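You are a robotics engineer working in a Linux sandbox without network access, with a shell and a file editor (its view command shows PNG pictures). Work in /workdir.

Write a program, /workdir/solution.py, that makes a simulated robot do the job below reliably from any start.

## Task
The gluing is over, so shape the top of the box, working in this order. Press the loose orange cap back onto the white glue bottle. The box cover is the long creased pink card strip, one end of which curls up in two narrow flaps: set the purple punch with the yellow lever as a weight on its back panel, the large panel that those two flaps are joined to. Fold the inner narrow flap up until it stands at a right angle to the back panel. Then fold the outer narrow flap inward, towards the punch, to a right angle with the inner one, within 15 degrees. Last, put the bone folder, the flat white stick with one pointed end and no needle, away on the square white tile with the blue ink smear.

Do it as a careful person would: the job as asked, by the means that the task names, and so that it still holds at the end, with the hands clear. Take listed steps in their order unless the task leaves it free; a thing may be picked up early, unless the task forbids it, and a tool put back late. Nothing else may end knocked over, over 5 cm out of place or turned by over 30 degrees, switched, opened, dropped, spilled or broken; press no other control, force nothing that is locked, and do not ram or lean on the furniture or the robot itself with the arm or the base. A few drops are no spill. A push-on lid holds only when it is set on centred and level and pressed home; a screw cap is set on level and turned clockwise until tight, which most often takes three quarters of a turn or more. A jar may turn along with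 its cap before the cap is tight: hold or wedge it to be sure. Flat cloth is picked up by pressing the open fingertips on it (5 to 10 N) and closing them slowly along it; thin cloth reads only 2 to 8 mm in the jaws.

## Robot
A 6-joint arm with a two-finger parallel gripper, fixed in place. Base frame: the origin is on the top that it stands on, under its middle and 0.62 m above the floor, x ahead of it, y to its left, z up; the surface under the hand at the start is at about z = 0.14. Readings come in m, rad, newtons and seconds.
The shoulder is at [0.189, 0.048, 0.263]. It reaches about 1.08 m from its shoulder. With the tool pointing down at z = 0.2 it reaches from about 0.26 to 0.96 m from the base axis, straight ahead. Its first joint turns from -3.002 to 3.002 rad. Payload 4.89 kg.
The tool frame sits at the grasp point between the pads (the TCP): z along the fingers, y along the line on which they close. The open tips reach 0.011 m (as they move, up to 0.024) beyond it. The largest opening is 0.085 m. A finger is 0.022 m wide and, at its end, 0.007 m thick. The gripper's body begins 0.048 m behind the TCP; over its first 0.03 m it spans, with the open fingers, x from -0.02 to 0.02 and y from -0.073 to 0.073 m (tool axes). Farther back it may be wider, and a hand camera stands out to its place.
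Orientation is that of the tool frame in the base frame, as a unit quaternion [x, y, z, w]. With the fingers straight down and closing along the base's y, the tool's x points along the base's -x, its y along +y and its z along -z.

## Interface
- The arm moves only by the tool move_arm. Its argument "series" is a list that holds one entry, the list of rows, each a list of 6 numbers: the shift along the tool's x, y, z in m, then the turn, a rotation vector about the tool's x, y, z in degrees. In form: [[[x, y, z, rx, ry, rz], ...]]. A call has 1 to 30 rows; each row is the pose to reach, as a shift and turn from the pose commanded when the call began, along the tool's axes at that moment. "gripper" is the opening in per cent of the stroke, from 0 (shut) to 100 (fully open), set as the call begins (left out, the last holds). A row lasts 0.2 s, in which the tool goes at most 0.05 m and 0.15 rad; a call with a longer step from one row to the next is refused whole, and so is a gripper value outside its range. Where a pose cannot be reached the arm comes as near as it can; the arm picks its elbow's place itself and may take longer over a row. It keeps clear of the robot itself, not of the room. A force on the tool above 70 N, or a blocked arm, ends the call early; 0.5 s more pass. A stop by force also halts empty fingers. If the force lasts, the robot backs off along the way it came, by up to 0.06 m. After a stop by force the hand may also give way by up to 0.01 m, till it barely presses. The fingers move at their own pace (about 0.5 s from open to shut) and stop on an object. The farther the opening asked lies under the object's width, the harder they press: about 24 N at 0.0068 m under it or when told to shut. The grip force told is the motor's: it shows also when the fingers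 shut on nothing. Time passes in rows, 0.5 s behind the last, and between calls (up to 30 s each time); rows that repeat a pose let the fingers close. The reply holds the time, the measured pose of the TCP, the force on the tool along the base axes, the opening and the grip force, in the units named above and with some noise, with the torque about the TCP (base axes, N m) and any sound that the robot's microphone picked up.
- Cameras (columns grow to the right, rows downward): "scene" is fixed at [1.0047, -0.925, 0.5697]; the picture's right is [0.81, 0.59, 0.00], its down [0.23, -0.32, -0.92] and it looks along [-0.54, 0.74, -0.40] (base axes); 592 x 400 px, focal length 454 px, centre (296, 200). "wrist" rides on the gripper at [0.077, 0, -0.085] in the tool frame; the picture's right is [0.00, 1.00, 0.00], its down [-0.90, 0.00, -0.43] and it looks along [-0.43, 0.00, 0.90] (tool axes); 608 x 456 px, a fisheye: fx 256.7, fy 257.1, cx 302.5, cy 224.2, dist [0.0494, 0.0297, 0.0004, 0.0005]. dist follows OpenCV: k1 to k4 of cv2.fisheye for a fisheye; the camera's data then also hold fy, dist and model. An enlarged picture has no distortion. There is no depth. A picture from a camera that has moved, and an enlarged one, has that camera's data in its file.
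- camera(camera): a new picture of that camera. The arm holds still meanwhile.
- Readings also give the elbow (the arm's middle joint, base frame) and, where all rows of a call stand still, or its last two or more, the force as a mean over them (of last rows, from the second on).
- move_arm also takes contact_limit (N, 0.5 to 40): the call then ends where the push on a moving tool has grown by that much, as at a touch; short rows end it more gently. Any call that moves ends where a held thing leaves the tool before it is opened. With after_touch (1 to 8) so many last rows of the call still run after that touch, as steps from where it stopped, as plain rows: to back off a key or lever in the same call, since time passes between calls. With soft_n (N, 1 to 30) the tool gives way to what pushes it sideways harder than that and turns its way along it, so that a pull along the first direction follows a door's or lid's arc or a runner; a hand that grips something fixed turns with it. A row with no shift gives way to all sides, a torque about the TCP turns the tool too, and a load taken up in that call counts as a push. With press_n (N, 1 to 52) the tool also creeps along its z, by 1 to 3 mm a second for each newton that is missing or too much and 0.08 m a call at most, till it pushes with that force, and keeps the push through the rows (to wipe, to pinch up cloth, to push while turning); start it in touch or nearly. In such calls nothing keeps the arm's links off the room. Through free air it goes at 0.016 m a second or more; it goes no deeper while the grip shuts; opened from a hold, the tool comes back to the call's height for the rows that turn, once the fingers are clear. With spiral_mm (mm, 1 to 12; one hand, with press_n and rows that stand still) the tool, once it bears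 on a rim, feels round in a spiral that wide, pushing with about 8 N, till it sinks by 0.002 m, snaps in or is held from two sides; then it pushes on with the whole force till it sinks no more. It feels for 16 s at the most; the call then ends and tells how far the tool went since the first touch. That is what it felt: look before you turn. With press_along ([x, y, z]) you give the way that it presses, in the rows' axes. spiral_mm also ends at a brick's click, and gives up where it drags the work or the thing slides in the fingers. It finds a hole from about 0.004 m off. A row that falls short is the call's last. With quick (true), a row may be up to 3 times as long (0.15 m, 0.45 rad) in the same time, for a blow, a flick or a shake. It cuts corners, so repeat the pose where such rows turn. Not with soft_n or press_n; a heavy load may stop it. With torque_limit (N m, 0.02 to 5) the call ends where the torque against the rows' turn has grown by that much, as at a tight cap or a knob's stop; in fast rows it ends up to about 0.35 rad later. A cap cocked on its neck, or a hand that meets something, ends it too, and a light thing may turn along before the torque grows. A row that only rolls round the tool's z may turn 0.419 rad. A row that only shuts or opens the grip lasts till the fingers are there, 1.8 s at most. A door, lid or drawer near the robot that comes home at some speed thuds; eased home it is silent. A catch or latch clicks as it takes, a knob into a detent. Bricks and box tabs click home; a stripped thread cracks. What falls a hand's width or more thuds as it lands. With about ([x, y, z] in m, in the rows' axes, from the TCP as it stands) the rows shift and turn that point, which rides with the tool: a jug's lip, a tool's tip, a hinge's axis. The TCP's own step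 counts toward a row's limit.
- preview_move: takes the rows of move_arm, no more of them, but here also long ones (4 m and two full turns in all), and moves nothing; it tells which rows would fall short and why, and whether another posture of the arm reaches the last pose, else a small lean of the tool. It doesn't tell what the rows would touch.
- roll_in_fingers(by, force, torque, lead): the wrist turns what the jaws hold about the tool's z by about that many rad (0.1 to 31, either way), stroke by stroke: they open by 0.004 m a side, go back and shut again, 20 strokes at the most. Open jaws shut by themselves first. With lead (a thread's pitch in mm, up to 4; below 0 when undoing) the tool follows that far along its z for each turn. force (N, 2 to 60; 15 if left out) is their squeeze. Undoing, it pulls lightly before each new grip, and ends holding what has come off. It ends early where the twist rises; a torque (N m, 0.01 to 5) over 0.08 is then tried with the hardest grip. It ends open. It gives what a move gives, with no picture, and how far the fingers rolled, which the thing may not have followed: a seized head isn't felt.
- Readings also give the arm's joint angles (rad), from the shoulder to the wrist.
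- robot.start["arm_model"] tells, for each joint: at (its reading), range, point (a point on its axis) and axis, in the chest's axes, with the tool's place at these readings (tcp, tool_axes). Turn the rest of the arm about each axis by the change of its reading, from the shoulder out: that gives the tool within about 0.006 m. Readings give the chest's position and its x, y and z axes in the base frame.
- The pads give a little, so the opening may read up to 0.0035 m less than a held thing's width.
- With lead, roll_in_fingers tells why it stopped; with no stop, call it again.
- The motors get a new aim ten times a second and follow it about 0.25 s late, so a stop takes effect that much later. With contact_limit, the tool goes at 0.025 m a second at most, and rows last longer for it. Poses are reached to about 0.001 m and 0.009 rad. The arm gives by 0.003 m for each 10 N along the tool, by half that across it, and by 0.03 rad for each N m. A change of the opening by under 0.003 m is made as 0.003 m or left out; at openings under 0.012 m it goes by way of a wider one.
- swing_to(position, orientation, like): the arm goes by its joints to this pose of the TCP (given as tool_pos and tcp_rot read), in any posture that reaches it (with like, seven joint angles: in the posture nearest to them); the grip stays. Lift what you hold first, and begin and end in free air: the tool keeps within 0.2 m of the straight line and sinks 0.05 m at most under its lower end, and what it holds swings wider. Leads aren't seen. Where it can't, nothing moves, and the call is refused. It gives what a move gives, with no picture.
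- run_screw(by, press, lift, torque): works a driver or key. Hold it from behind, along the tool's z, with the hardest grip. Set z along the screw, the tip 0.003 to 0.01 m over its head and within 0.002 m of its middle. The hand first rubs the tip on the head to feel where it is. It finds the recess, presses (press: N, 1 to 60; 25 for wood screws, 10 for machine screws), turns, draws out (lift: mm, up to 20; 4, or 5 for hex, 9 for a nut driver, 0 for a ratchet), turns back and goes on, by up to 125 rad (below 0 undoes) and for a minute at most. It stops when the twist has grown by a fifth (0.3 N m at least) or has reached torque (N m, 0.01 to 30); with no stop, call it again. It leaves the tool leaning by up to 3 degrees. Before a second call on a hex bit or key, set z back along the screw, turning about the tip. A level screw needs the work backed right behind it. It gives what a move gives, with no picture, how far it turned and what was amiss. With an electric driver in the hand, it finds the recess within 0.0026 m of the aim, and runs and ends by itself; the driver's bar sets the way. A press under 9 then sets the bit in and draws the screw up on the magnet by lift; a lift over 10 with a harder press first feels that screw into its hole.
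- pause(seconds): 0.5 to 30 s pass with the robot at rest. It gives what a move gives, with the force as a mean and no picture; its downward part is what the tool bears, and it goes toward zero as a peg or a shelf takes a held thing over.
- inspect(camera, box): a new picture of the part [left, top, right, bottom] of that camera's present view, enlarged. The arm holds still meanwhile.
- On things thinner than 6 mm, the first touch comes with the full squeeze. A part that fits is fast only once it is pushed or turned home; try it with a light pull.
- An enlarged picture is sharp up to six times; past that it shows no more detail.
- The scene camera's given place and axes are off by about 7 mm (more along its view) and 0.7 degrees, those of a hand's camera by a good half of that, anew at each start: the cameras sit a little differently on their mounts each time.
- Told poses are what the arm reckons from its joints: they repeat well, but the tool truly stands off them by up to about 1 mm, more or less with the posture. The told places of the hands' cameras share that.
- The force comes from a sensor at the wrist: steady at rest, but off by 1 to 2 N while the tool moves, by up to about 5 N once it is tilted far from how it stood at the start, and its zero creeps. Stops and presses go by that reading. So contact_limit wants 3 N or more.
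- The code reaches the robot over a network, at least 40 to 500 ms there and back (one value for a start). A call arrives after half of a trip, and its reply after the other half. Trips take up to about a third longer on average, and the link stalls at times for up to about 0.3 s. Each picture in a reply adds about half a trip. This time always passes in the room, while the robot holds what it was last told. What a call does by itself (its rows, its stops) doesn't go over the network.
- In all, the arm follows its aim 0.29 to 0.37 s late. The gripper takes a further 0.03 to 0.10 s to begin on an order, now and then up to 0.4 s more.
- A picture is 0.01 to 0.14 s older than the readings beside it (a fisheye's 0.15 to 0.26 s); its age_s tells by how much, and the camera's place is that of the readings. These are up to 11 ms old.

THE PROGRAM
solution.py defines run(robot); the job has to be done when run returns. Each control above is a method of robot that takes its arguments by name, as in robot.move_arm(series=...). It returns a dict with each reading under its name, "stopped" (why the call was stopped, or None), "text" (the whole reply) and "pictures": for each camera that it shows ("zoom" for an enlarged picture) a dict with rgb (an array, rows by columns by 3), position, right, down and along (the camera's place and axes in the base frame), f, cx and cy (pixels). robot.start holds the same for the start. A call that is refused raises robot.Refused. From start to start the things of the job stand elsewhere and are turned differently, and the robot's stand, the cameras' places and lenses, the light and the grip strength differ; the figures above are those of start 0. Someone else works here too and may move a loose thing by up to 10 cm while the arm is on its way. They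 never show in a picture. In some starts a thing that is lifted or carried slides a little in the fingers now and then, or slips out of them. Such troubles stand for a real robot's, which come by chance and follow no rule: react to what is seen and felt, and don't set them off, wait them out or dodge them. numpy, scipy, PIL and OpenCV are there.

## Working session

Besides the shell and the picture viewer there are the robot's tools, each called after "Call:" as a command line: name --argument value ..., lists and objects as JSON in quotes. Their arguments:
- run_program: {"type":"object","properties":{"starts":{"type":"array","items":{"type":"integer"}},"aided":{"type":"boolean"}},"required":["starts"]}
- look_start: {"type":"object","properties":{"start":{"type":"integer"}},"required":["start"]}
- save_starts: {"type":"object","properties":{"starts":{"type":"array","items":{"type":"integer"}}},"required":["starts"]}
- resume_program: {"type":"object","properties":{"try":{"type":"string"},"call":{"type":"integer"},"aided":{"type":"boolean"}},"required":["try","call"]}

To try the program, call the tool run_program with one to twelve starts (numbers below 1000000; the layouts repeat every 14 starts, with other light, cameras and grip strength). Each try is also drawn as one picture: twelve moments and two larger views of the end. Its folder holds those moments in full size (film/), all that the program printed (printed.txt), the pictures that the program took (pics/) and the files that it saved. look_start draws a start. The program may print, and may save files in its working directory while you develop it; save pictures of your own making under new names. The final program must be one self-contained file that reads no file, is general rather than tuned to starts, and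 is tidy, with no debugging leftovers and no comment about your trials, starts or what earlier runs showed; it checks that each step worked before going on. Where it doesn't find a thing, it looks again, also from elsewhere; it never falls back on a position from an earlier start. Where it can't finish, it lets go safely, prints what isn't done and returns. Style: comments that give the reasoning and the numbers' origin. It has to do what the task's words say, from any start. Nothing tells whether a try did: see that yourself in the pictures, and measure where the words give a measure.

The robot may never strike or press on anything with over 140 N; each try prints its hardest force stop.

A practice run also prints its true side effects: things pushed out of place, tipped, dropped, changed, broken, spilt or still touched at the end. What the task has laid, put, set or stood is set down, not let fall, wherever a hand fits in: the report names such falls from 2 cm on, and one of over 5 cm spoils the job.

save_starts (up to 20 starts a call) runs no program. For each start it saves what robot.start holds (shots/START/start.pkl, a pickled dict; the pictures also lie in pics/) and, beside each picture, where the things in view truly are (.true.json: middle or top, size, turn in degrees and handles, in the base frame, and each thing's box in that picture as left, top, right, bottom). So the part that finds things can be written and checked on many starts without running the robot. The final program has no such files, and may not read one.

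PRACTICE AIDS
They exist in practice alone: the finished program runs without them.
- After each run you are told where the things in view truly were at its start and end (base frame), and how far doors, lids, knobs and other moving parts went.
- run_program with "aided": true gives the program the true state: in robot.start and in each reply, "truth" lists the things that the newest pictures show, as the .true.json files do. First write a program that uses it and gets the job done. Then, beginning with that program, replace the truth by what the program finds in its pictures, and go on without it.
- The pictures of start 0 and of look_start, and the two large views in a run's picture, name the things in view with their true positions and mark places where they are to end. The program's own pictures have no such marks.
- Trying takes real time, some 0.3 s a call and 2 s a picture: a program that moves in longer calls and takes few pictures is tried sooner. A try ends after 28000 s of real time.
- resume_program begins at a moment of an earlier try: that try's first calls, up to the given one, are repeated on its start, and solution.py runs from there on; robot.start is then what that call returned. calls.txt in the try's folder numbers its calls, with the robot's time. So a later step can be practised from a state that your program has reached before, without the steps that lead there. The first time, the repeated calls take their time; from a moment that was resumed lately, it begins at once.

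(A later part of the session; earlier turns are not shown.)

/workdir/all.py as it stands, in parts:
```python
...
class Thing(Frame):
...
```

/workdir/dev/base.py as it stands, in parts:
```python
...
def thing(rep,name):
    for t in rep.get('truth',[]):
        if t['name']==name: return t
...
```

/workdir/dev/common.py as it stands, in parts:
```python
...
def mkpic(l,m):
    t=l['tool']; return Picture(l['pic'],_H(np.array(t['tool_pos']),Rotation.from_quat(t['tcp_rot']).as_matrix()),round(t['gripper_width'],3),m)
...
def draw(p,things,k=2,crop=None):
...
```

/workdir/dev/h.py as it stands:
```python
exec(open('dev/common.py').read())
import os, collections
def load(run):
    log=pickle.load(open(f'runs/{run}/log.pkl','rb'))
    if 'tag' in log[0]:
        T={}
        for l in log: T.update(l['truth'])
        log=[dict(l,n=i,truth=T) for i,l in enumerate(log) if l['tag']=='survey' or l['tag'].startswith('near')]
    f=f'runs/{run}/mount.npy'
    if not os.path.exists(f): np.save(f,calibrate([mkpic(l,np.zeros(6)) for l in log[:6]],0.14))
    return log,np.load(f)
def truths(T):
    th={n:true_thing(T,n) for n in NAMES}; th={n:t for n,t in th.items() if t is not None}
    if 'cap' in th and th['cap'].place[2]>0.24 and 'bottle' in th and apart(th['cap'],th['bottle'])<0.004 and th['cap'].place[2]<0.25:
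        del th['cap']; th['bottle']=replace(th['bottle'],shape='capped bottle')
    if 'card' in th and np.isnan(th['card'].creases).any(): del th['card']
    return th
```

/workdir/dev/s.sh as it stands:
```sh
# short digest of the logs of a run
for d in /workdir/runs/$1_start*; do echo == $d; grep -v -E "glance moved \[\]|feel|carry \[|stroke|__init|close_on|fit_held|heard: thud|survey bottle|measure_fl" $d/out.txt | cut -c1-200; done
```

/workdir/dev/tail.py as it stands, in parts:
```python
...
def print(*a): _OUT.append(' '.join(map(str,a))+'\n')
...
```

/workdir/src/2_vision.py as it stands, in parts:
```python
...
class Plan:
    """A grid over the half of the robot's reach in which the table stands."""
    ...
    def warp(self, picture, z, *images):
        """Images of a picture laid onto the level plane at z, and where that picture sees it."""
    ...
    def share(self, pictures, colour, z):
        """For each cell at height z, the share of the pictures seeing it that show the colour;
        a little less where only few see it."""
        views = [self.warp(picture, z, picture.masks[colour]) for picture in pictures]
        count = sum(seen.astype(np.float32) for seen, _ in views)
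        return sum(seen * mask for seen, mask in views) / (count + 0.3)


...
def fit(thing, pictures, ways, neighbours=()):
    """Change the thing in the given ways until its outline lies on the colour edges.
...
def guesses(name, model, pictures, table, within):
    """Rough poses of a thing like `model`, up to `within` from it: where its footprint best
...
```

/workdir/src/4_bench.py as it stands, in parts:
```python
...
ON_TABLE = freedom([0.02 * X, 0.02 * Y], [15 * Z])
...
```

Call:
run_program --starts '[18,16,19,20,21,22,23,24,25,26]' --aided true

```text
start 18: the program ran to its end; ended at 274 s after 108 calls; force stops 0; side effects: none; picture: runs/017_start18/film.png
truly, at the start (base frame, m): glue bottle middle [0.685, -0.231, 0.206], turned -59.0 degrees; corner punch middle [0.679, -0.332, 0.155], turned 127.0 degrees; box cover back panel top [0.65, -0.47, 0.141], turned 90.0 degrees; box top flap middle [0.588, -0.47, 0.147], turned to 21.9 degrees (shut 90.0, open 0.0); flowered closing flap middle [0.569, -0.47, 0.166], turned to 57.0 degrees (shut 90.0, open 0.0); bone folder middle [0.549, -0.467, 0.143], turned -120.0 degrees; ink mixing tile middle [0.562, -0.1, 0.144], turned 76.0 degrees; gift card blank middle [0.411, -0.196, 0.14], turned -3.0 degrees; gift card blank middle [0.343, -0.2, 0.14], turned 2.0 degrees; greeting card front middle [0.369, -0.065, 0.161], turned to 32.0 degrees (shut 0.0, open 180.0); gift card blank middle [0.479, -0.2, 0.14], turned 1.0 degrees; folded greeting card middle [0.375, -0.065, 0.14], turned 3.0 degrees; cork piercing mat middle [0.41, -0.335, 0.143], turned 2.0 degrees; gift card blank middle [0.547, -0.196, 0.14], turned 4.0 degrees; rubber stamp middle [0.415, 0.055,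 0.167], turned -6.0 degrees; rubber stamp middle [0.345, 0.055, 0.167], turned 4.0 degrees
truly, at the end (base frame, m): glue bottle middle [0.686, -0.232, 0.206], turned -59.0 degrees; corner punch middle [0.662, -0.471, 0.156], turned -91.0 degrees; box cover back panel top [0.653, -0.47, 0.141], turned 90.0 degrees; box top flap middle [0.607, -0.47, 0.158], turned to 89.1 degrees (shut 90.0, open 0.0); flowered closing flap middle [0.619, -0.47, 0.177], turned to 84.7 degrees (shut 90.0, open 0.0); bone folder middle [0.563, -0.102, 0.151], turned 122.0 degrees; ink mixing tile middle [0.562, -0.1, 0.144], turned 76.0 degrees; corner punch lever middle [0.689, -0.472, 0.175], turned to -0.0 degrees (shut 0.0, open 30.0); box cover middle [0.653, -0.47, 0.14], turned 90.0 degrees; box bottom flap middle [0.717, -0.47, 0.142], turned to 5.1 degrees (shut 90.0, open 0.0); box front flap middle [0.778, -0.47, 0.157], turned to 11.9 degrees (shut 90.0, open 0.0); glue bottle cap middle [0.686, -0.232, 0.262], turned 1.0 degrees; cork piercing mat middle [0.41, -0.335, 0.143], turned 2.0 degrees; gift card blank middle [0.547, -0.196, 0.14], turned 4.0 degrees; gift card blank middle [0.479, -0.2, 0.14], turned 1.0 degrees; gift card blank middle [0.411, -0.196, 0.14], turned -3.0 degrees
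truly, parts that move: box top flap turns from 90 (shut) to 0 (open) degrees: 21.9 at the start, 21.9 to 89.1 on the way, 89.1 at the end; flowered closing flap turns from 90 (shut) to 0 (open) degrees: 57 at the start, 57 to 84.7 on the way, 84.7 at the end; greeting card front turns from 0 (shut) to 180 (open) degrees: 32 at the start, 32 to 32 on the way, 32 at the end; corner punch lever turns from 0 (shut) to 30 (open) degrees: -0 at the start, -0 to -0 on the way, -0 at the end; spray button slides from 0 (shut) to 6 (open) mm: -0 at the start, -0 to -0 on the way, -0 at the end; box front flap turns from 90 (shut) to 0 (open) degrees: 12 at the start, 11.9 to 12 on the way, 11.9 at the end; box bottom flap turns from 90 (shut) to 0 (open) degrees: 5.4 at the start, 5.1 to 5.4 on the way, 5.1 at the end
All steps are done.

start 16: the program ran to its end; ended at 584 s after 233 calls; force stops 0; side effects: none; picture: runs/017_start16/film.png
truly, at the start (base frame, m): glue bottle middle [0.738, -0.22, 0.206], turned -10.0 degrees; corner punch middle [0.631, -0.233, 0.155], turned -153.0 degrees; box cover back panel top [0.65, -0.47, 0.141], turned 90.0 degrees; box top flap middle [0.588, -0.47, 0.147], turned to 21.9 degrees (shut 90.0, open 0.0); flowered closing flap middle [0.569, -0.47, 0.166], turned to 57.0 degrees (shut 90.0, open 0.0); bone folder middle [0.553, -0.523, 0.143], turned 88.0 degrees; ink mixing tile middle [0.484, -0.094, 0.144], turned -13.0 degrees; cork piercing mat middle [0.41, -0.335, 0.143], turned 2.0 degrees; gift card blank middle [0.343, -0.2, 0.14], turned 2.0 degrees; gift card blank middle [0.411, -0.196, 0.14], turned -3.0 degrees
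truly, at the end (base frame, m): glue bottle middle [0.739, -0.219, 0.206], turned -11.0 degrees; corner punch middle [0.655, -0.469, 0.156], turned -90.0 degrees; box cover back panel top [0.651, -0.47, 0.141], turned 90.0 degrees; box top flap middle [0.605, -0.469, 0.158], turned to 90.9 degrees (shut 90.0, open 0.0); flowered closing flap middle [0.618, -0.47, 0.175], turned to 88.9 degrees (shut 90.0, open 0.0); bone folder middle [0.483, -0.093, 0.151], turned -148.0 degrees; ink mixing tile middle [0.484, -0.094, 0.144], turned -13.0 degrees; corner punch lever middle [0.682, -0.469, 0.175], turned to -0.0 degrees (shut 0.0, open 30.0); box cover middle [0.651, -0.47, 0.14], turned 90.0 degrees; box bottom flap middle [0.714, -0.47, 0.142], turned to 5.2 degrees (shut 90.0, open 0.0); box front flap middle [0.776, -0.47, 0.157], turned to 11.9 degrees (shut 90.0, open 0.0); glue bottle cap middle [0.739, -0.219, 0.262], turned 2.0 degrees; cork piercing mat middle [0.41, -0.335, 0.143], turned 2.0 degrees; gift card blank middle [0.547, -0.196, 0.14], turned 4.0 degrees; gift card blank middle [0.479, -0.2, 0.14], turned 1.0 degrees; gift card blank middle [0.411, -0.196, 0.14], turned -3.0 degrees
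truly, parts that move: box top flap turns from 90 (shut) to 0 (open) degrees: 21.9 at the start, 21.8 to 90.9 on the way, 90.9 at the end; flowered closing flap turns from 90 (shut) to 0 (open) degrees: 57 at the start, 57 to 88.9 on the way, 88.9 at the end; corner punch lever turns from 0 (shut) to 30 (open) degrees: -0 at the start, -0 to -0 on the way, -0 at the end; spray button slides from 0 (shut) to 6 (open) mm: -0 at the start, -0 to -0 on the way, -0 at the end; box front flap turns from 90 (shut) to 0 (open) degrees: 12 at the start, 11.9 to 12 on the way, 11.9 at the end; box bottom flap turns from 90 (shut) to 0 (open) degrees: 5.4 at the start, 5.2 to 5.4 on the way, 5.2 at the end; greeting card front turns from 0 (shut) to 180 (open) degrees: 32 at the start, 32 to 32 on the way, 32 at the end
All steps are done.

start 19: the program ran to its end; ended at 538 s after 224 calls; force stops 0; side effects: stamp tea tipped; stamp tea was pushed out of place; picture: runs/017_start19/film.png
truly, at the start (base frame, m): glue bottle middle [0.67, -0.235, 0.206], turned -136.0 degrees; corner punch middle [0.648, -0.37, 0.155], turned -154.0 degrees; box cover back panel top [0.65, -0.47, 0.141], turned 90.0 degrees; box top flap middle [0.588, -0.47, 0.147], turned to 21.9 degrees (shut 90.0, open 0.0); flowered closing flap middle [0.569, -0.47, 0.166], turned to 57.0 degrees (shut 90.0, open 0.0); bone folder middle [0.678, -0.607, 0.143], turned -39.0 degrees; ink mixing tile middle [0.547, -0.083, 0.144], turned -22.0 degrees; ink blending tool middle [0.49, 0.055, 0.172], turned 0.0 degrees; plywood coaster blank middle [0.565, 0.055, 0.142], turned -4.0 degrees; word sticker middle [0.761, 0.057, 0.198], turned -19.0 degrees; word sticker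 middle [0.749, 0.024, 0.177], turned -19.0 degrees; spray bottle cap middle [0.822, -0.094, 0.246], turned 150.0 degrees; rubber stamp middle [0.415, 0.055, 0.167], turned -6.0 degrees; ink pad middle [0.51, 0.145, 0.146], turned 0.0 degrees; sticker card middle [0.791, 0.014, 0.179], turned -19.0 degrees; wet wipe pack middle [0.722, -0.102, 0.15]
truly, at the end (base frame, m): glue bottle middle [0.671, -0.236, 0.206], turned -135.0 degrees; corner punch middle [0.656, -0.47, 0.156], turned -89.0 degrees; box cover back panel top [0.653, -0.47, 0.141], turned 90.0 degrees; box top flap middle [0.607, -0.47, 0.158], turned to 91.5 degrees (shut 90.0, open 0.0); flowered closing flap middle [0.62, -0.47, 0.176], turned to 87.9 degrees (shut 90.0, open 0.0); bone folder middle [0.377, 0.199, 0.154], turned -134.0 degrees; ink mixing tile middle [0.547, -0.083, 0.144], turned -22.0 degrees; corner punch lever middle [0.683, -0.47, 0.175], turned to -0.0 degrees (shut 0.0, open 30.0); box cover middle [0.653, -0.47, 0.14], turned 90.0 degrees; box bottom flap middle [0.716, -0.47, 0.142], turned to 5.0 degrees (shut 90.0, open 0.0); glue bottle cap middle [0.671, -0.236, 0.262], turned 0.0 degrees; box front flap middle [0.778, -0.47, 0.157], turned to 11.8 degrees (shut 90.0, open 0.0); cork piercing mat middle [0.41, -0.335, 0.143], turned 2.0 degrees; gift card blank middle [0.547, -0.196, 0.14], turned 4.0 degrees; gift card blank middle [0.479, -0.2, 0.14], turned 1.0 degrees; gift card blank middle [0.411, -0.196, 0.14], turned -3.0 degrees
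truly, parts that move: box top flap turns from 90 (shut) to 0 (open) degrees: 21.9 at the start, 21.9 to 91.5 on the way, 91.5 at the end; flowered closing flap turns from 90 (shut) to 0 (open) degrees: 57 at the start, 57 to 87.9 on the way, 87.9 at the end; corner punch lever turns from 0 (shut) to 30 (open) degrees: -0 at the start, -0 to -0 on the way, -0 at the end; spray button slides from 0 (shut) to 6 (open) mm: -0 at the start, -0 to -0 on the way, -0 at the end; box front flap turns from 90 (shut) to 0 (open) degrees: 12 at the start, 11.8 to 12 on the way, 11.8 at the end; box bottom flap turns from 90 (shut) to 0 (open) degrees: 5.4 at the start, 5 to 5.4 on the way, 5 at the end; greeting card front turns from 0 (shut) to 180 (open) degrees: 32 at the start, 29.3 to 32 on the way, 31 at the end; blue ink pad lid turns from 0 (shut) to 180 (open) degrees: 180 at the start, 180 to 180 on the way, 180 at the end
All steps are done.

start 20: the program ran to its end; ended at 312 s after 139 calls; force stops 0; side effects: none; picture: runs/017_start20/film.png
truly, at the start (base frame, m): glue bottle middle [0.714, -0.268, 0.206], turned -151.0 degrees; corner punch middle [0.632, -0.273, 0.155], turned -152.0 degrees; box cover back panel top [0.65, -0.47, 0.141], turned 90.0 degrees; box top flap middle [0.588, -0.47, 0.147], turned to 21.9 degrees (shut 90.0, open 0.0); flowered closing flap middle [0.569, -0.47, 0.166], turned to 57.0 degrees (shut 90.0, open 0.0); bone folder middle [0.591, -0.546, 0.143], turned 2.0 degrees; ink mixing tile middle [0.564, -0.095, 0.144], turned -37.0 degrees; spray bottle cap middle [0.822, -0.094, 0.246], turned 150.0 degrees; spray button middle [0.822, -0.094, 0.248], slid to -0.0 (shut 0.0, open 0.006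); word sticker middle [0.761, 0.057, 0.198], turned -19.0 degrees; word sticker middle [0.749, 0.024, 0.177], turned -19.0 degrees; wet wipe pack middle [0.722, -0.102, 0.15]; ink blending tool middle [0.49, 0.055, 0.172], turned 0.0 degrees; plywood coaster blank middle [0.565, 0.055, 0.142], turned -4.0 degrees; sticker card middle [0.791, 0.014, 0.179], turned -19.0 degrees; word sticker middle [0.789, -0.002, 0.17], turned -19.0 degrees
truly, at the end (base frame, m): glue bottle middle [0.715, -0.268, 0.206], turned -151.0 degrees; corner punch middle [0.657, -0.471, 0.156], turned -91.0 degrees; box cover back panel top [0.653, -0.47, 0.141], turned 90.0 degrees; box top flap middle [0.607, -0.47, 0.158], turned to 89.6 degrees (shut 90.0, open 0.0); flowered closing flap middle [0.619, -0.47, 0.176], turned to 86.7 degrees (shut 90.0, open 0.0); bone folder middle [0.564, -0.095, 0.151], turned -52.0 degrees; ink mixing tile middle [0.564, -0.095, 0.144], turned -37.0 degrees; corner punch lever middle [0.684, -0.471, 0.175], turned to -0.0 degrees (shut 0.0, open 30.0); box cover middle [0.653, -0.47, 0.14], turned 90.0 degrees; box bottom flap middle [0.716, -0.47, 0.142], turned to 5.2 degrees (shut 90.0, open 0.0); glue bottle cap middle [0.715, -0.268, 0.262], turned 0.0 degrees; box front flap middle [0.778, -0.47, 0.157], turned to 11.9 degrees (shut 90.0, open 0.0); cork piercing mat middle [0.41, -0.335, 0.143], turned 2.0 degrees; gift card blank middle [0.547, -0.196, 0.14], turned 4.0 degrees; gift card blank middle [0.479, -0.2, 0.14], turned 1.0 degrees; gift card blank middle [0.411, -0.196, 0.14], turned -3.0 degrees
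truly, parts that move: box top flap turns from 90 (shut) to 0 (open) degrees: 21.9 at the start, 21.9 to 89.6 on the way, 89.6 at the end; flowered closing flap turns from 90 (shut) to 0 (open) degrees: 57 at the start, 57 to 86.7 on the way, 86.7 at the end; spray button slides from 0 (shut) to 6 (open) mm: -0 at the start, -0 to -0 on the way, -0 at the end; corner punch lever turns from 0 (shut) to 30 (open) degrees: -0 at the start, -0 to -0 on the way, -0 at the end; box front flap turns from 90 (shut) to 0 (open) degrees: 12 at the start, 11.9 to 12 on the way, 11.9 at the end; box bottom flap turns from 90 (shut) to 0 (open) degrees: 5.4 at the start, 5.2 to 5.4 on the way, 5.2 at the end; greeting card front turns from 0 (shut) to 180 (open) degrees: 32 at the start, 32 to 32 on the way, 32 at the end
All steps are done.

start 21: the program ran to its end; ended at 436 s after 169 calls; force stops 0; side effects: none; picture: runs/017_start21/film.png
truly, at the start (base frame, m): glue bottle middle [0.806, -0.222, 0.206], turned -41.0 degrees; corner punch middle [0.668, -0.351, 0.155], turned 87.0 degrees; box cover back panel top [0.65, -0.47, 0.141], turned 90.0 degrees; box top flap middle [0.588, -0.47, 0.147], turned to 21.9 degrees (shut 90.0, open 0.0); flowered closing flap middle [0.569, -0.47, 0.166], turned to 57.0 degrees (shut 90.0, open 0.0); bone folder middle [0.656, -0.56, 0.143], turned -154.0 degrees; ink mixing tile middle [0.456, -0.088, 0.144], turned -9.0 degrees; ink blending tool middle [0.49, 0.055, 0.172], turned 0.0 degrees; rubber stamp middle [0.415, 0.055, 0.167], turned -6.0 degrees; ink pad middle [0.51, 0.145, 0.146], turned 0.0 degrees; rubber stamp middle [0.345, 0.055, 0.167], turned 4.0 degrees; plywood coaster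 blank middle [0.565, 0.055, 0.142], turned -4.0 degrees; ink pad middle [0.375, 0.145, 0.146], turned 0.0 degrees; greeting card front middle [0.369, -0.065, 0.161], turned to 32.0 degrees (shut 0.0, open 180.0); folded greeting card middle [0.375, -0.065, 0.14], turned 3.0 degrees; red ink pad lid middle [0.51, 0.217, 0.142], turned to 180.0 degrees (shut 0.0, open 180.0)
truly, at the end (base frame, m): glue bottle middle [0.806, -0.22, 0.206], turned -42.0 degrees; corner punch middle [0.656, -0.471, 0.156], turned -90.0 degrees; box cover back panel top [0.652, -0.471, 0.141], turned 90.0 degrees; box top flap middle [0.606, -0.471, 0.158], turned to 90.9 degrees (shut 90.0, open 0.0); flowered closing flap middle [0.619, -0.471, 0.176], turned to 87.5 degrees (shut 90.0, open 0.0); bone folder middle [0.458, -0.086, 0.151], turned 51.0 degrees; ink mixing tile middle [0.456, -0.088, 0.144], turned -8.0 degrees; corner punch lever middle [0.683, -0.471, 0.175], turned to -0.0 degrees (shut 0.0, open 30.0); box cover middle [0.652, -0.471, 0.14], turned 90.0 degrees; box bottom flap middle [0.715, -0.471, 0.142], turned to 4.9 degrees (shut 90.0, open 0.0); box front flap middle [0.777, -0.471, 0.157], turned to 11.8 degrees (shut 90.0, open 0.0); cork piercing mat middle [0.41, -0.335, 0.143], turned 2.0 degrees; glue bottle cap middle [0.806, -0.22, 0.262], turned 0.0 degrees; gift card blank middle [0.547, -0.196, 0.14], turned 4.0 degrees; gift card blank middle [0.479, -0.2, 0.14], turned 1.0 degrees; gift card blank middle [0.411, -0.196, 0.14], turned -3.0 degrees
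truly, parts that move: box top flap turns from 90 (shut) to 0 (open) degrees: 21.9 at the start, 21.8 to 90.9 on the way, 90.9 at the end; flowered closing flap turns from 90 (shut) to 0 (open) degrees: 57 at the start, 57 to 87.5 on the way, 87.5 at the end; greeting card front turns from 0 (shut) to 180 (open) degrees: 32 at the start, 32 to 32 on the way, 32 at the end; red ink pad lid turns from 0 (shut) to 180 (open) degrees: 180 at the start, 180 to 180 on the way, 180 at the end; corner punch lever turns from 0 (shut) to 30 (open) degrees: -0 at the start, -0 to -0 on the way, -0 at the end; spray button slides from 0 (shut) to 6 (open) mm: -0 at the start, -0 to -0 on the way, -0 at the end; box front flap turns from 90 (shut) to 0 (open) degrees: 12 at the start, 11.8 to 12 on the way, 11.8 at the end; box bottom flap turns from 90 (shut) to 0 (open) degrees: 5.4 at the start, 4.9 to 5.4 on the way, 4.9 at the end
All steps are done.

start 22: the program ran to its end; ended at 448 s after 178 calls; force stops 0; side effects: none; picture: runs/017_start22/film.png
truly, at the start (base frame, m): glue bottle middle [0.731, -0.398, 0.206], turned -23.0 degrees; corner punch middle [0.701, -0.218, 0.155], turned 100.0 degrees; box cover back panel top [0.7, -0.47, 0.141], turned 90.0 degrees; box top flap middle [0.638, -0.47, 0.147], turned to 21.9 degrees (shut 90.0, open 0.0); flowered closing flap middle [0.619, -0.47, 0.166], turned to 57.0 degrees (shut 90.0, open 0.0); bone folder middle [0.771, -0.611, 0.143], turned 20.0 degrees; ink mixing tile middle [0.598, -0.069, 0.144], turned -35.0 degrees; greeting card front middle [0.419, -0.065, 0.161], turned to 32.0 degrees (shut 0.0, open 180.0); ink blending tool middle [0.54, 0.055, 0.172], turned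 0.0 degrees; folded greeting card middle [0.425, -0.065, 0.14], turned 3.0 degrees; gift card blank middle [0.529, -0.2, 0.14], turned 1.0 degrees; rubber stamp middle [0.465, 0.055, 0.167], turned -6.0 degrees; gift card blank middle [0.597, -0.196, 0.14], turned 4.0 degrees; gift card blank middle [0.461, -0.196, 0.14], turned -3.0 degrees; corner punch lever middle [0.674, -0.223, 0.174], turned to -0.0 degrees (shut 0.0, open 30.0); plywood coaster blank middle [0.615, 0.055, 0.142], turned -4.0 degrees
truly, at the end (base frame, m): glue bottle middle [0.731, -0.397, 0.206], turned -23.0 degrees; corner punch middle [0.71, -0.47, 0.156], turned -60.0 degrees; box cover back panel top [0.702, -0.47, 0.141], turned 90.0 degrees; box top flap middle [0.657, -0.47, 0.158], turned to 93.6 degrees (shut 90.0, open 0.0); flowered closing flap middle [0.671, -0.47, 0.177], turned to 77.9 degrees (shut 90.0, open 0.0); bone folder middle [0.599, -0.07, 0.15], turned 41.0 degrees; ink mixing tile middle [0.598, -0.069, 0.144], turned -35.0 degrees; glue bottle cap middle [0.731, -0.397, 0.262], turned 1.0 degrees; corner punch lever middle [0.733, -0.457, 0.175], turned to -0.0 degrees (shut 0.0, open 30.0); box cover middle [0.702, -0.47, 0.14], turned 90.0 degrees; box bottom flap middle [0.766, -0.47, 0.142], turned to 4.6 degrees (shut 90.0, open 0.0); box front flap middle [0.827, -0.471, 0.156], turned to 11.8 degrees (shut 90.0, open 0.0); cork piercing mat middle [0.46, -0.335, 0.143], turned 2.0 degrees; gift card blank middle [0.597, -0.196, 0.14], turned 4.0 degrees; gift card blank middle [0.529, -0.2, 0.14], turned 1.0 degrees; gift card blank middle [0.461, -0.196, 0.14], turned -3.0 degrees
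truly, parts that move: box top flap turns from 90 (shut) to 0 (open) degrees: 21.9 at the start, 21.9 to 98 on the way, 93.6 at the end; flowered closing flap turns from 90 (shut) to 0 (open) degrees: 57 at the start, 57 to 77.9 on the way, 77.9 at the end; greeting card front turns from 0 (shut) to 180 (open) degrees: 32 at the start, 32 to 32 on the way, 32 at the end; corner punch lever turns from 0 (shut) to 30 (open) degrees: -0 at the start, -0 to -0 on the way, -0 at the end; spray button slides from 0 (shut) to 6 (open) mm: -0 at the start, -0 to -0 on the way, -0 at the end; box bottom flap turns from 90 (shut) to 0 (open) degrees: 5.4 at the start, 4.6 to 5.4 on the way, 4.6 at the end; box front flap turns from 90 (shut) to 0 (open) degrees: 12 at the start, 11.8 to 12 on the way, 11.8 at the end
All steps are done.

start 23: the program ran to its end; ended at 262 s after 109 calls; force stops 0; side effects: none; picture: runs/017_start23/film.png
truly, at the start (base frame, m): glue bottle middle [0.661, -0.379, 0.206], turned 134.0 degrees; corner punch middle [0.693, -0.302, 0.155], turned -99.0 degrees; box cover back panel top [0.7, -0.47, 0.141], turned 90.0 degrees; box top flap middle [0.638, -0.47, 0.147], turned to 21.9 degrees (shut 90.0, open 0.0); flowered closing flap middle [0.619, -0.47, 0.166], turned to 57.0 degrees (shut 90.0, open 0.0); bone folder middle [0.646, -0.607, 0.143], turned -38.0 degrees; ink mixing tile middle [0.537, -0.054, 0.144], turned -86.0 degrees; cork piercing mat middle [0.46, -0.335, 0.143], turned 2.0 degrees; gift card blank middle [0.393, -0.2, 0.14], turned 2.0 degrees
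truly, at the end (base frame, m): glue bottle middle [0.662, -0.38, 0.206], turned 133.0 degrees; corner punch middle [0.709, -0.468, 0.156], turned 179.0 degrees; box cover back panel top [0.702, -0.47, 0.141], turned 90.0 degrees; box top flap middle [0.656, -0.47, 0.158], turned to 89.7 degrees (shut 90.0, open 0.0); flowered closing flap middle [0.669, -0.47, 0.176], turned to 88.7 degrees (shut 90.0, open 0.0); bone folder middle [0.537, -0.054, 0.15], turned -56.0 degrees; ink mixing tile middle [0.537, -0.054, 0.144], turned -86.0 degrees; glue bottle cap middle [0.662, -0.38, 0.262], turned 0.0 degrees; corner punch lever middle [0.709, -0.495, 0.175], turned to -0.0 degrees (shut 0.0, open 30.0); box cover middle [0.702, -0.47, 0.14], turned 90.0 degrees; box bottom flap middle [0.766, -0.47, 0.142], turned to 4.8 degrees (shut 90.0, open 0.0); box front flap middle [0.827, -0.47, 0.156], turned to 11.9 degrees (shut 90.0, open 0.0); cork piercing mat middle [0.46, -0.335, 0.143], turned 2.0 degrees; gift card blank middle [0.597, -0.196, 0.14], turned 4.0 degrees; gift card blank middle [0.529, -0.2, 0.14], turned 1.0 degrees; gift card blank middle [0.461, -0.196, 0.14], turned -3.0 degrees
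truly, parts that move: box top flap turns from 90 (shut) to 0 (open) degrees: 21.9 at the start, 21.9 to 89.7 on the way, 89.7 at the end; flowered closing flap turns from 90 (shut) to 0 (open) degrees: 57 at the start, 57 to 88.7 on the way, 88.7 at the end; corner punch lever turns from 0 (shut) to 30 (open) degrees: -0 at the start, -0 to -0 on the way, -0 at the end; greeting card front turns from 0 (shut) to 180 (open) degrees: 32 at the start, 32 to 32 on the way, 32 at the end; spray button slides from 0 (shut) to 6 (open) mm: -0 at the start, -0 to -0 on the way, -0 at the end; box bottom flap turns from 90 (shut) to 0 (open) degrees: 5.4 at the start, 4.8 to 5.4 on the way, 4.8 at the end; box front flap turns from 90 (shut) to 0 (open) degrees: 12 at the start, 11.9 to 12 on the way, 11.9 at the end
All steps are done.

start 24: the program ran to its end; ended at 303 s after 130 calls; force stops 0; side effects: none; picture: runs/017_start24/film.png
truly, at the start (base frame, m): glue bottle middle [0.765, -0.254, 0.206], turned -4.0 degrees; corner punch middle [0.663, -0.249, 0.155], turned 180.0 degrees; box cover back panel top [0.65, -0.47, 0.141], turned 90.0 degrees; box top flap middle [0.588, -0.47, 0.147], turned to 21.9 degrees (shut 90.0, open 0.0); flowered closing flap middle [0.569, -0.47, 0.166], turned to 57.0 degrees (shut 90.0, open 0.0); bone folder middle [0.842, -0.576, 0.143], turned 53.0 degrees; ink mixing tile middle [0.482, -0.094, 0.144], turned -179.0 degrees; cork piercing mat middle [0.41, -0.335, 0.143], turned 2.0 degrees; gift card blank middle [0.343, -0.2, 0.14], turned 2.0 degrees; gift card blank middle [0.411, -0.196, 0.14], turned -3.0 degrees; gift card blank middle [0.479, -0.2, 0.14], turned 1.0 degrees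; box cover middle [0.65, -0.47, 0.14], turned 90.0 degrees
truly, at the end (base frame, m): glue bottle middle [0.765, -0.254, 0.206], turned -4.0 degrees; corner punch middle [0.658, -0.47, 0.156], turned -89.0 degrees; box cover back panel top [0.652, -0.47, 0.141], turned 90.0 degrees; box top flap middle [0.606, -0.47, 0.158], turned to 89.1 degrees (shut 90.0, open 0.0); flowered closing flap middle [0.618, -0.47, 0.176], turned to 87.6 degrees (shut 90.0, open 0.0); bone folder middle [0.484, -0.094, 0.15], turned -150.0 degrees; ink mixing tile middle [0.482, -0.094, 0.144], turned -179.0 degrees; corner punch lever middle [0.685, -0.469, 0.175], turned to -0.0 degrees (shut 0.0, open 30.0); box cover middle [0.652, -0.47, 0.14], turned 90.0 degrees; box bottom flap middle [0.715, -0.47, 0.142], turned to 5.2 degrees (shut 90.0, open 0.0); box front flap middle [0.777, -0.47, 0.157], turned to 11.9 degrees (shut 90.0, open 0.0); glue bottle cap middle [0.765, -0.254, 0.262], turned 6.0 degrees; cork piercing mat middle [0.41, -0.335, 0.143], turned 2.0 degrees; gift card blank middle [0.547, -0.196, 0.14], turned 4.0 degrees; gift card blank middle [0.479, -0.2, 0.14], turned 1.0 degrees; gift card blank middle [0.411, -0.196, 0.14], turned -3.0 degrees
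truly, parts that move: box top flap turns from 90 (shut) to 0 (open) degrees: 21.9 at the start, 21.9 to 89.1 on the way, 89.1 at the end; flowered closing flap turns from 90 (shut) to 0 (open) degrees: 57 at the start, 57 to 87.6 on the way, 87.6 at the end; corner punch lever turns from 0 (shut) to 30 (open) degrees: -0 at the start, -0 to -0 on the way, -0 at the end; spray button slides from 0 (shut) to 6 (open) mm: -0 at the start, -0 to -0 on the way, -0 at the end; box front flap turns from 90 (shut) to 0 (open) degrees: 12 at the start, 11.9 to 12 on the way, 11.9 at the end; box bottom flap turns from 90 (shut) to 0 (open) degrees: 5.4 at the start, 5.2 to 5.4 on the way, 5.2 at the end; greeting card front turns from 0 (shut) to 180 (open) degrees: 32 at the start, 32 to 32 on the way, 32 at the end
All steps are done.

start 25: the program ran to its end; ended at 285 s after 109 calls; force stops 0; side effects: none; picture: runs/017_start25/film.png
truly, at the start (base frame, m): glue bottle middle [0.681, -0.221, 0.206], turned -20.0 degrees; corner punch middle [0.737, -0.388, 0.155], turned 12.0 degrees; box cover back panel top [0.7, -0.47, 0.141], turned 90.0 degrees; box top flap middle [0.638, -0.47, 0.147], turned to 21.9 degrees (shut 90.0, open 0.0); flowered closing flap middle [0.619, -0.47, 0.166], turned to 57.0 degrees (shut 90.0, open 0.0); bone folder middle [0.76, -0.542, 0.143], turned 12.0 degrees; ink mixing tile middle [0.561, -0.087, 0.144], turned 164.0 degrees; gift card blank middle [0.529, -0.2, 0.14], turned 1.0 degrees; gift card blank middle [0.597, -0.196, 0.14], turned 4.0 degrees; greeting card front middle [0.419, -0.065, 0.161], turned to 32.0 degrees (shut 0.0, open 180.0); gift card blank middle [0.461, -0.196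, 0.14], turned -3.0 degrees; folded greeting card middle [0.425, -0.065, 0.14], turned 3.0 degrees; ink blending tool middle [0.54, 0.055, 0.172], turned 0.0 degrees; gift card blank middle [0.393, -0.2, 0.14], turned 2.0 degrees; rubber stamp middle [0.465, 0.055, 0.167], turned -6.0 degrees; cork piercing mat middle [0.46, -0.335, 0.143], turned 2.0 degrees
truly, at the end (base frame, m): glue bottle middle [0.681, -0.223, 0.206], turned -20.0 degrees; corner punch middle [0.711, -0.472, 0.156], turned -89.0 degrees; box cover back panel top [0.702, -0.47, 0.141], turned 90.0 degrees; box top flap middle [0.656, -0.47, 0.158], turned to 89.6 degrees (shut 90.0, open 0.0); flowered closing flap middle [0.669, -0.47, 0.176], turned to 89.1 degrees (shut 90.0, open 0.0); bone folder middle [0.562, -0.09, 0.151], turned -45.0 degrees; ink mixing tile middle [0.561, -0.087, 0.144], turned 164.0 degrees; corner punch lever middle [0.738, -0.472, 0.175], turned to -0.0 degrees (shut 0.0, open 30.0); box cover middle [0.702, -0.47, 0.14], turned 90.0 degrees; box bottom flap middle [0.766, -0.47, 0.142], turned to 5.2 degrees (shut 90.0, open 0.0); glue bottle cap middle [0.681, -0.223, 0.262], turned 0.0 degrees; box front flap middle [0.827, -0.47, 0.157], turned to 11.9 degrees (shut 90.0, open 0.0); cork piercing mat middle [0.46, -0.335, 0.143], turned 2.0 degrees; gift card blank middle [0.597, -0.196, 0.14], turned 4.0 degrees; gift card blank middle [0.529, -0.2, 0.14], turned 1.0 degrees; gift card blank middle [0.461, -0.196, 0.14], turned -3.0 degrees
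truly, parts that move: box top flap turns from 90 (shut) to 0 (open) degrees: 21.9 at the start, 21.9 to 89.6 on the way, 89.6 at the end; flowered closing flap turns from 90 (shut) to 0 (open) degrees: 57 at the start, 57 to 89.1 on the way, 89.1 at the end; greeting card front turns from 0 (shut) to 180 (open) degrees: 32 at the start, 32 to 32 on the way, 32 at the end; corner punch lever turns from 0 (shut) to 30 (open) degrees: -0 at the start, -0 to -0 on the way, -0 at the end; spray button slides from 0 (shut) to 6 (open) mm: -0 at the start, -0 to -0 on the way, -0 at the end; box bottom flap turns from 90 (shut) to 0 (open) degrees: 5.4 at the start, 5.2 to 5.4 on the way, 5.2 at the end; box front flap turns from 90 (shut) to 0 (open) degrees: 12 at the start, 11.9 to 12 on the way, 11.9 at the end
All steps are done.

start 26: the program ran to its end; ended at 369 s after 161 calls; force stops 0; side effects: none; picture: runs/017_start26/film.png
truly, at the start (base frame, m): glue bottle middle [0.788, -0.237, 0.206], turned -24.0 degrees; corner punch middle [0.674, -0.218, 0.155], turned 115.0 degrees; box cover back panel top [0.65, -0.47, 0.141], turned 90.0 degrees; box top flap middle [0.588, -0.47, 0.147], turned to 21.9 degrees (shut 90.0, open 0.0); flowered closing flap middle [0.569, -0.47, 0.166], turned to 57.0 degrees (shut 90.0, open 0.0); bone folder middle [0.725, -0.615, 0.143], turned -119.0 degrees; ink mixing tile middle [0.513, -0.096, 0.144], turned 89.0 degrees; cork piercing mat middle [0.41, -0.335, 0.143], turned 2.0 degrees
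truly, at the end (base frame, m): glue bottle middle [0.789, -0.237, 0.206], turned -24.0 degrees; corner punch middle [0.656, -0.47, 0.156], turned -90.0 degrees; box cover back panel top [0.651, -0.47, 0.141], turned 90.0 degrees; box top flap middle [0.605, -0.47, 0.158], turned to 90.5 degrees (shut 90.0, open 0.0); flowered closing flap middle [0.618, -0.47, 0.175], turned to 89.7 degrees (shut 90.0, open 0.0); bone folder middle [0.512, -0.096, 0.15], turned -136.0 degrees; ink mixing tile middle [0.513, -0.096, 0.144], turned 89.0 degrees; corner punch lever middle [0.683, -0.471, 0.175], turned to -0.0 degrees (shut 0.0, open 30.0); box cover middle [0.651, -0.47, 0.14], turned 90.0 degrees; box bottom flap middle [0.714, -0.47, 0.142], turned to 5.2 degrees (shut 90.0, open 0.0); box front flap middle [0.776, -0.47, 0.157], turned to 11.8 degrees (shut 90.0, open 0.0); cork piercing mat middle [0.41, -0.335, 0.143], turned 2.0 degrees; glue bottle cap middle [0.789, -0.237, 0.262], turned 1.0 degrees; gift card blank middle [0.547, -0.196, 0.14], turned 4.0 degrees; gift card blank middle [0.479, -0.2, 0.14], turned 1.0 degrees; gift card blank middle [0.411, -0.196, 0.14], turned -3.0 degrees
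truly, parts that move: box top flap turns from 90 (shut) to 0 (open) degrees: 21.9 at the start, 21.9 to 90.5 on the way, 90.5 at the end; flowered closing flap turns from 90 (shut) to 0 (open) degrees: 57 at the start, 57 to 89.7 on the way, 89.7 at the end; corner punch lever turns from 0 (shut) to 30 (open) degrees: -0 at the start, -0 to -0 on the way, -0 at the end; spray button slides from 0 (shut) to 6 (open) mm: -0 at the start, -0 to -0 on the way, -0 at the end; box front flap turns from 90 (shut) to 0 (open) degrees: 12 at the start, 11.8 to 12 on the way, 11.8 at the end; box bottom flap turns from 90 (shut) to 0 (open) degrees: 5.4 at the start, 5.2 to 5.4 on the way, 5.2 at the end; greeting card front turns from 0 (shut) to 180 (open) degrees: 32 at the start, 32 to 32 on the way, 32 at the end
All steps are done.
```

```bash
cd /workdir && sh dev/s.sh 017 | cut -c1-170; echo; tail -32 runs/017_start19/out.txt | cut -c1-200;  tail -32 runs/017_start22/out.txt | cut -c1-160
```

```text
== /workdir/runs/017_start16
    39 heard: snap 104.9
   TRUTH 50 128.7 corner punch now [0.601, -0.294, 0.155] by [-0.03  -0.061  0.   ] tilt 0
 51 glance moved None punch(29.3 61.0 -1.1 y-4) 
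set the punch on the back panel: the punch is not to be seen where it was
   SLIDE 81 206.7 punch [-0.1  0.   4.1  0. ] [0.6559, -0.4693, 0.1999]
   STOP 129 stopped in row 8: the held thing left the tool; the commanded pose is now the measured one
put the bone folder on the tile: the arm did not get where it should (stopped in row 8: the held thing left the tool; the commanded pose is now the measured one)
   STOP 160 stopped in row 9: the held thing left the tool; the commanded pose is now the measured one
   SLIDE 160 400.6 folder [-36.3  -7.8  43.1  -1. ] [0.5578, -0.3984, 0.2063]
put the bone folder on the tile: the arm did not get where it should (stopped in row 9: the held thing left the tool; the commanded pose is now the measured one)
   STOP 190 stopped in row 8: the held thing left the tool; the commanded pose is now the measured one
put the bone folder on the tile: the arm did not get where it should (stopped in row 8: the held thing left the tool; the commanded pose is now the measured one)
All steps are done.
== /workdir/runs/017_start18
    27 heard: snap 81.8
   SLIDE 95 246.1 folder [-2.3 -0.7  4.3  7. ] [0.541, -0.1699, 0.205]
   SLIDE 98 253.3 folder [-0.9 -1.3  0.9  0. ] [0.5502, -0.083, 0.1724]
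All steps are done.
== /workdir/runs/017_start19
    38 heard: snap 98.0
   TRUTH 49 120.2 corner punch now [0.594, -0.365, 0.155] by [-0.054  0.005  0.   ] tilt 0
 50 glance moved ['punch'] punch(2.2 -0.3 -0.9 y-1) 
set the punch on the back panel: planning anew, as the punch moved
   STOP 59 stopped in row 6: the held thing left the tool; the commanded pose is now the measured one
set the punch on the back panel: the arm did not get where it should (stopped in row 6: the held thing left the tool; the commanded pose is now the measured one)
   SLIDE 91 211.0 punch [1.6 0.4 1.1 3. ] [0.6569, -0.4698, 0.1626]
   SLIDE 138 324.2 folder [-0.3 -0.6  2.3  1. ] [0.4239, -0.1508, 0.204]
put the bone folder on the tile: the folder did not come to stand where it should
   STOP 178 stopped in row 30: the held thing left the tool; the commanded pose is now the measured one
   SLIDE 178 431.4 folder [-12.  -12.8  39.2   0. ] [0.4194, -0.1449, 0.2039]
put the bone folder on the tile: the arm did not get where it should (stopped in row 30: the held thing left the tool; the commanded pose is now the measured one)
210 glance moved ['tile'] tile(-171.6 281.4 -1.4 y23) 
All steps are done.
== /workdir/runs/017_start20
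    27 heard: snap 73.5
   STOP 47 stopped in row 10: the held thing left the tool; the commanded pose is now the measured one
   SLIDE 47 109.0 punch [55.3 24.9 27.   0. ] [0.6061, -0.3704, 0.2011]
set the punch on the back panel: the arm did not get where it should (stopped in row 10: the held thing left the tool; the commanded pose is now the measured one)
All steps are done.
== /workdir/runs/017_start21
    26 heard: snap 79.8
   STOP 45 stopped in row 27: the held thing left the tool; the commanded pose is now the measured one
   SLIDE 45 124.7 punch [-2.2 -4.2 39.8  1. ] [0.6628, -0.407, 0.2011]
set the punch on the back panel: the arm did not get where it should (stopped in row 27: the held thing left the tool; the commanded pose is now the measured one)
   STOP 124 stopped in row 6: the held thing left the tool; the commanded pose is now the measured one
   SLIDE 124 318.1 folder [-40.8 -22.2  40.3   0. ] [0.566, -0.5693, 0.2042]
put the bone folder on the tile: the arm did not get where it should (stopped in row 6: the held thing left the tool; the commanded pose is now the measured one)
All steps are done.
== /workdir/runs/017_start22
    39 heard: snap 104.7
fold the inner flap up: the flaps are not to be seen where they were
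All steps are done.
== /workdir/runs/017_start23
    27 heard: snap 79.1
All steps are done.
== /workdir/runs/017_start24
    39 heard: snap 98.2
   TRUTH 103 238.1 bone folder now [0.815, -0.547, 0.143] by [-0.027  0.029  0.   ] tilt 0
   SLIDE 116 270.1 folder [1.4 0.  1.  3. ] [0.4234, -0.4825, 0.2068]
   SLIDE 119 279.2 folder [ 0.3 -0.1 -1.8 -4. ] [0.5059, -0.0816, 0.174]
All steps are done.
== /workdir/runs/017_start25
    27 heard: snap 83.6
All steps are done.
== /workdir/runs/017_start26
    40 heard: snap 100.3
   TRUTH 104 240.7 bone folder now [0.779, -0.594, 0.143] by [0.054 0.021 0.   ] tilt 0
put the bone folder on the tile: the fingers closed to 0.008 m on the folder
   TRUTH 135 312.1 bone folder now [0.757, -0.576, 0.143] by [-0.022  0.018  0.   ] tilt 0
All steps are done.

136 close_on folder [0.6762, -0.6042, 0.1638] y-39 p-0 w0.0195  
   SLIDE 138 324.2 folder [-0.3 -0.6  2.3  1. ] [0.4239, -0.1508, 0.204]
139 carry [0.3787, 0.1595, 0.2025] y-240 p0 
140 glance moved [] tile(-170.6 246.4 -1.4 y22) 
141 feel True above far by 30.3 
put the bone folder on the tile: the folder did not come to stand where it should
144 carry [0.6758, -0.6045, 0.2053] y-39 p-0 
145 feel True above far by 12.5 
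161 survey bottle(1.8 0.7 -1.1 y0) card(2.2 -0.2 -1.1 y1 90.3/91.5 87.7/87.9) tile(-171.1 247.0 -1.4 y23) punch(2.9 -0.4 -0.9 y-0) folder(2.1 0.3 -0.6 y-0) table 0.1389 [7s]
167 measure_flaps card(1.0 0.6 -1.1 y0 90.9/91.5 86.3/87.9) 
170 glance moved [] folder(1.7 -0.3 -0.6 y0) 
172 glance moved [] folder(2.0 0.0 -0.6 y0) 
174 feel True above far by 6.3 
176 close_on folder [0.6761, -0.6037, 0.1638] y-39 p-0 w0.0195  
   STOP 178 stopped in row 30: the held thing left the tool; the commanded pose is now the measured one
   SLIDE 178 431.4 folder [-12.  -12.8  39.2   0. ] [0.4194, -0.1449, 0.2039]
178 carry [0.4194, -0.1449, 0.2039] y-64 p-0 
put the bone folder on the tile: the arm did not get where it should (stopped in row 30: the held thing left the tool; the commanded pose is now the measured one)
192 survey bottle(1.7 0.7 -1.1 y0) card(1.9 -0.3 -1.1 y1 90.7/91.5 86.3/87.9) tile(-170.6 246.9 -1.4 y23) punch(3.0 -0.4 -0.9 y-0) folder(0.5 3.9 -0.0 y-0) table 0.1389 [7s]
198 measure_flaps card(0.9 0.3 -1.1 y0 91.2/91.5 86.2/87.9) 
201 glance moved [] folder(0.7 1.4 -0.0 y0) 
203 glance moved [] folder(0.9 0.4 -0.0 y-0) 
205 feel True above far by 5.3 
207 close_on folder [0.4133, -0.1595, 0.1646] y-68 p1 w0.0195  
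209 carry [0.3773, 0.169, 0.2026] y-103 p0 
210 glance moved ['tile'] tile(-171.6 281.4 -1.4 y23) 
211 carry [0.3796, 0.203, 0.2031] y-135 p-0 
212 glance moved [] tile(-171.6 281.4 -1.4 y23) 
213 feel True above far by 13.1 
217 glance moved [] tile(-171.3 282.1 -1.4 y23) folder(1.0 -0.7 -4.6 y-1 tilt 0/3) 
223 measure_flaps card(1.0 0.8 -1.1 y0 91.1/91.5 87.0/87.9) 
All steps are done.
 59 feel True above far by 8.0 
 63 glance moved [] punch(1.8 -0.5 1.2 y0) 
 68 measure_flaps card(1.4 -0.1 1.0 y-0 20.5/21.9 56.6/57.0) 
 71 glance moved [] card(1.4 -0.1 1.0 y-0 20.5/21.9 56.6/57.0) 
    75 heard: thud 198.3
 82 measure_flaps card(-0.6 -0.1 1.0 y-0 90.0/89.7 56.6/57.0) 
 82 stroke [0.648, -0.4567, 0.2622] y-60 p-30 
fold the inner flap up: the flaps are not to be seen where they were
 96 survey bottle(1.4 -0.3 1.0 y0) card(4.6 0.2 1.0 y-0 84.3/89.7 56.6/57.0) tile(1.9 -0.3 0.7 y0) folder(1.2 0.1 1.5 y-0) punch(0.9 -0.3 1.2 y0) table 0.1410 [
102 measure_flaps card(6.3 0.1 1.0 y-0 81.9/89.7 60.4/57.0) 
105 glance moved [] card(6.3 0.1 1.0 y-0 81.9/89.7 60.4/57.0) 
115 measure_flaps card(1.9 -0.2 1.0 y-0 97.1/98.0 58.3/57.0) 
115 stroke [0.6546, -0.4573, 0.2617] y-60 p-30 
118 glance moved [] card(1.9 -0.2 1.0 y-0 97.1/98.0 58.3/57.0) 
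128 measure_flaps card(5.8 0.1 1.0 y-0 86.4/94.3 63.0/57.0) 
128 stroke [0.6503, -0.4577, 0.2615] y-61 p-30 
131 glance moved [] card(5.8 0.1 1.0 y-0 86.4/94.3 63.0/57.0) 
141 measure_flaps card(1.9 -0.1 1.0 y-0 95.9/96.8 79.3/77.9) 
141 stroke [0.6542, -0.4564, 0.2623] y-60 p-30 
144 glance moved [] card(1.9 -0.1 1.0 y-0 95.9/96.8 79.3/77.9) 
154 measure_flaps card(5.1 -0.0 1.0 y-0 87.4/93.6 84.3/77.9) 
154 stroke [0.6506, -0.4572, 0.2621] y-60 p-30 
157 glance moved [] folder(1.1 0.1 1.5 y-0) 
159 glance moved [] folder(0.5 0.2 1.5 y-0) 
161 feel True above far by 6.1 
163 close_on folder [0.767, -0.6119, 0.1685] y20 p-24 w0.0196  
166 carry [0.5965, -0.0717, 0.208] y40 p-24 
167 glance moved [] tile(1.9 -0.3 0.7 y0) 
168 feel True above far by 7.4 
172 glance moved [] tile(1.1 0.4 0.7 y0) folder(1.0 0.4 1.5 y-1) 
177 measure_flaps card(5.2 -0.2 1.0 y-0 87.1/93.6 84.4/77.9) 
All steps are done.
```

```bash
cd /workdir && head -3 runs/017_start19/out.txt | cut -c1-250; cat > dev/t11.py <<'E'
exec(open('dev/h.py').read())
run=sys.argv[1]; log,m=load(run); N=int(sys.argv[2]); P=[mkpic(l,m) for l in log[:N]]; th=truths(log[N-1]['truth'])
S=[fit(g,P,ON_TABLE) for g in guesses('tile',Thing('tile'),P,0.14,np.inf)]+[fit(th['tile'],P,ON_TABLE)]
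for s in S: print(s.thing.place.round(3),round(s.thing.yaw),round(s.score,2),round(s.in_view,2))
plan=Plan(0.002); im=np.zeros(plan.shape+(3,),'f4'); n=0
for p in P:
    s,*c=plan.warp(p,0.147,*[p.rgb[...,k] for k in (2,1,0)]); im+=np.dstack(c)*s[...,None]; n=n+s
im=(im/np.maximum(n,1)[...,None]).astype('uint8'); b=np.dstack([plan.share(P,c,0.147) for c in('blue','inked','inked')])*255
ims=[draw(p,[th['tile']],k=2,crop=300) for p in P[:6]]
top=np.hstack([im[::-1][:330,:450],b.astype('uint8')[::-1][:330,:450]])
cv2.imwrite('dev/a.png',np.vstack([top,np.hstack(ims[:3]),np.hstack(ims[3:])]))
E
python3 dev/t11.py 017_start19 6;python3 dev/t11.py 017_start19 12
```

```text
  0 __init__ None 
 13 survey bottle(1.5 0.2 -1.1 y0) punch(2.6 -0.6 -0.9 y0) card(2.6 -0.0 -1.1 y0 22.0/21.9 55.0/57.0) tile(-170.6 245.4 -1.4 y23) folder(2.0 0.3 -0.6 y0) cap(2.3 -0.0 -1.1 y0) table 0.1389 [20s]
 15 glance moved [] cap(2.2 -0.3 -1.1 y-0) 
[0.377 0.161 0.14 ] 1 0.75 0.63
[0.83  0.089 0.14 ] 62 0.27 1.0
[0.777 0.004 0.14 ] 72 0.44 1.0
[0.861 0.156 0.14 ] 67 0.33 1.0
[ 0.549 -0.085  0.14 ] -21 1.0 1.0
[0.377 0.161 0.14 ] 1 0.75 0.63
[0.78  0.004 0.14 ] 70 0.5 1.0
[0.83  0.123 0.14 ] 66 0.25 1.0
[0.886 0.092 0.14 ] 73 0.25 1.0
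[ 0.549 -0.084  0.14 ] -21 1.0 1.0
```

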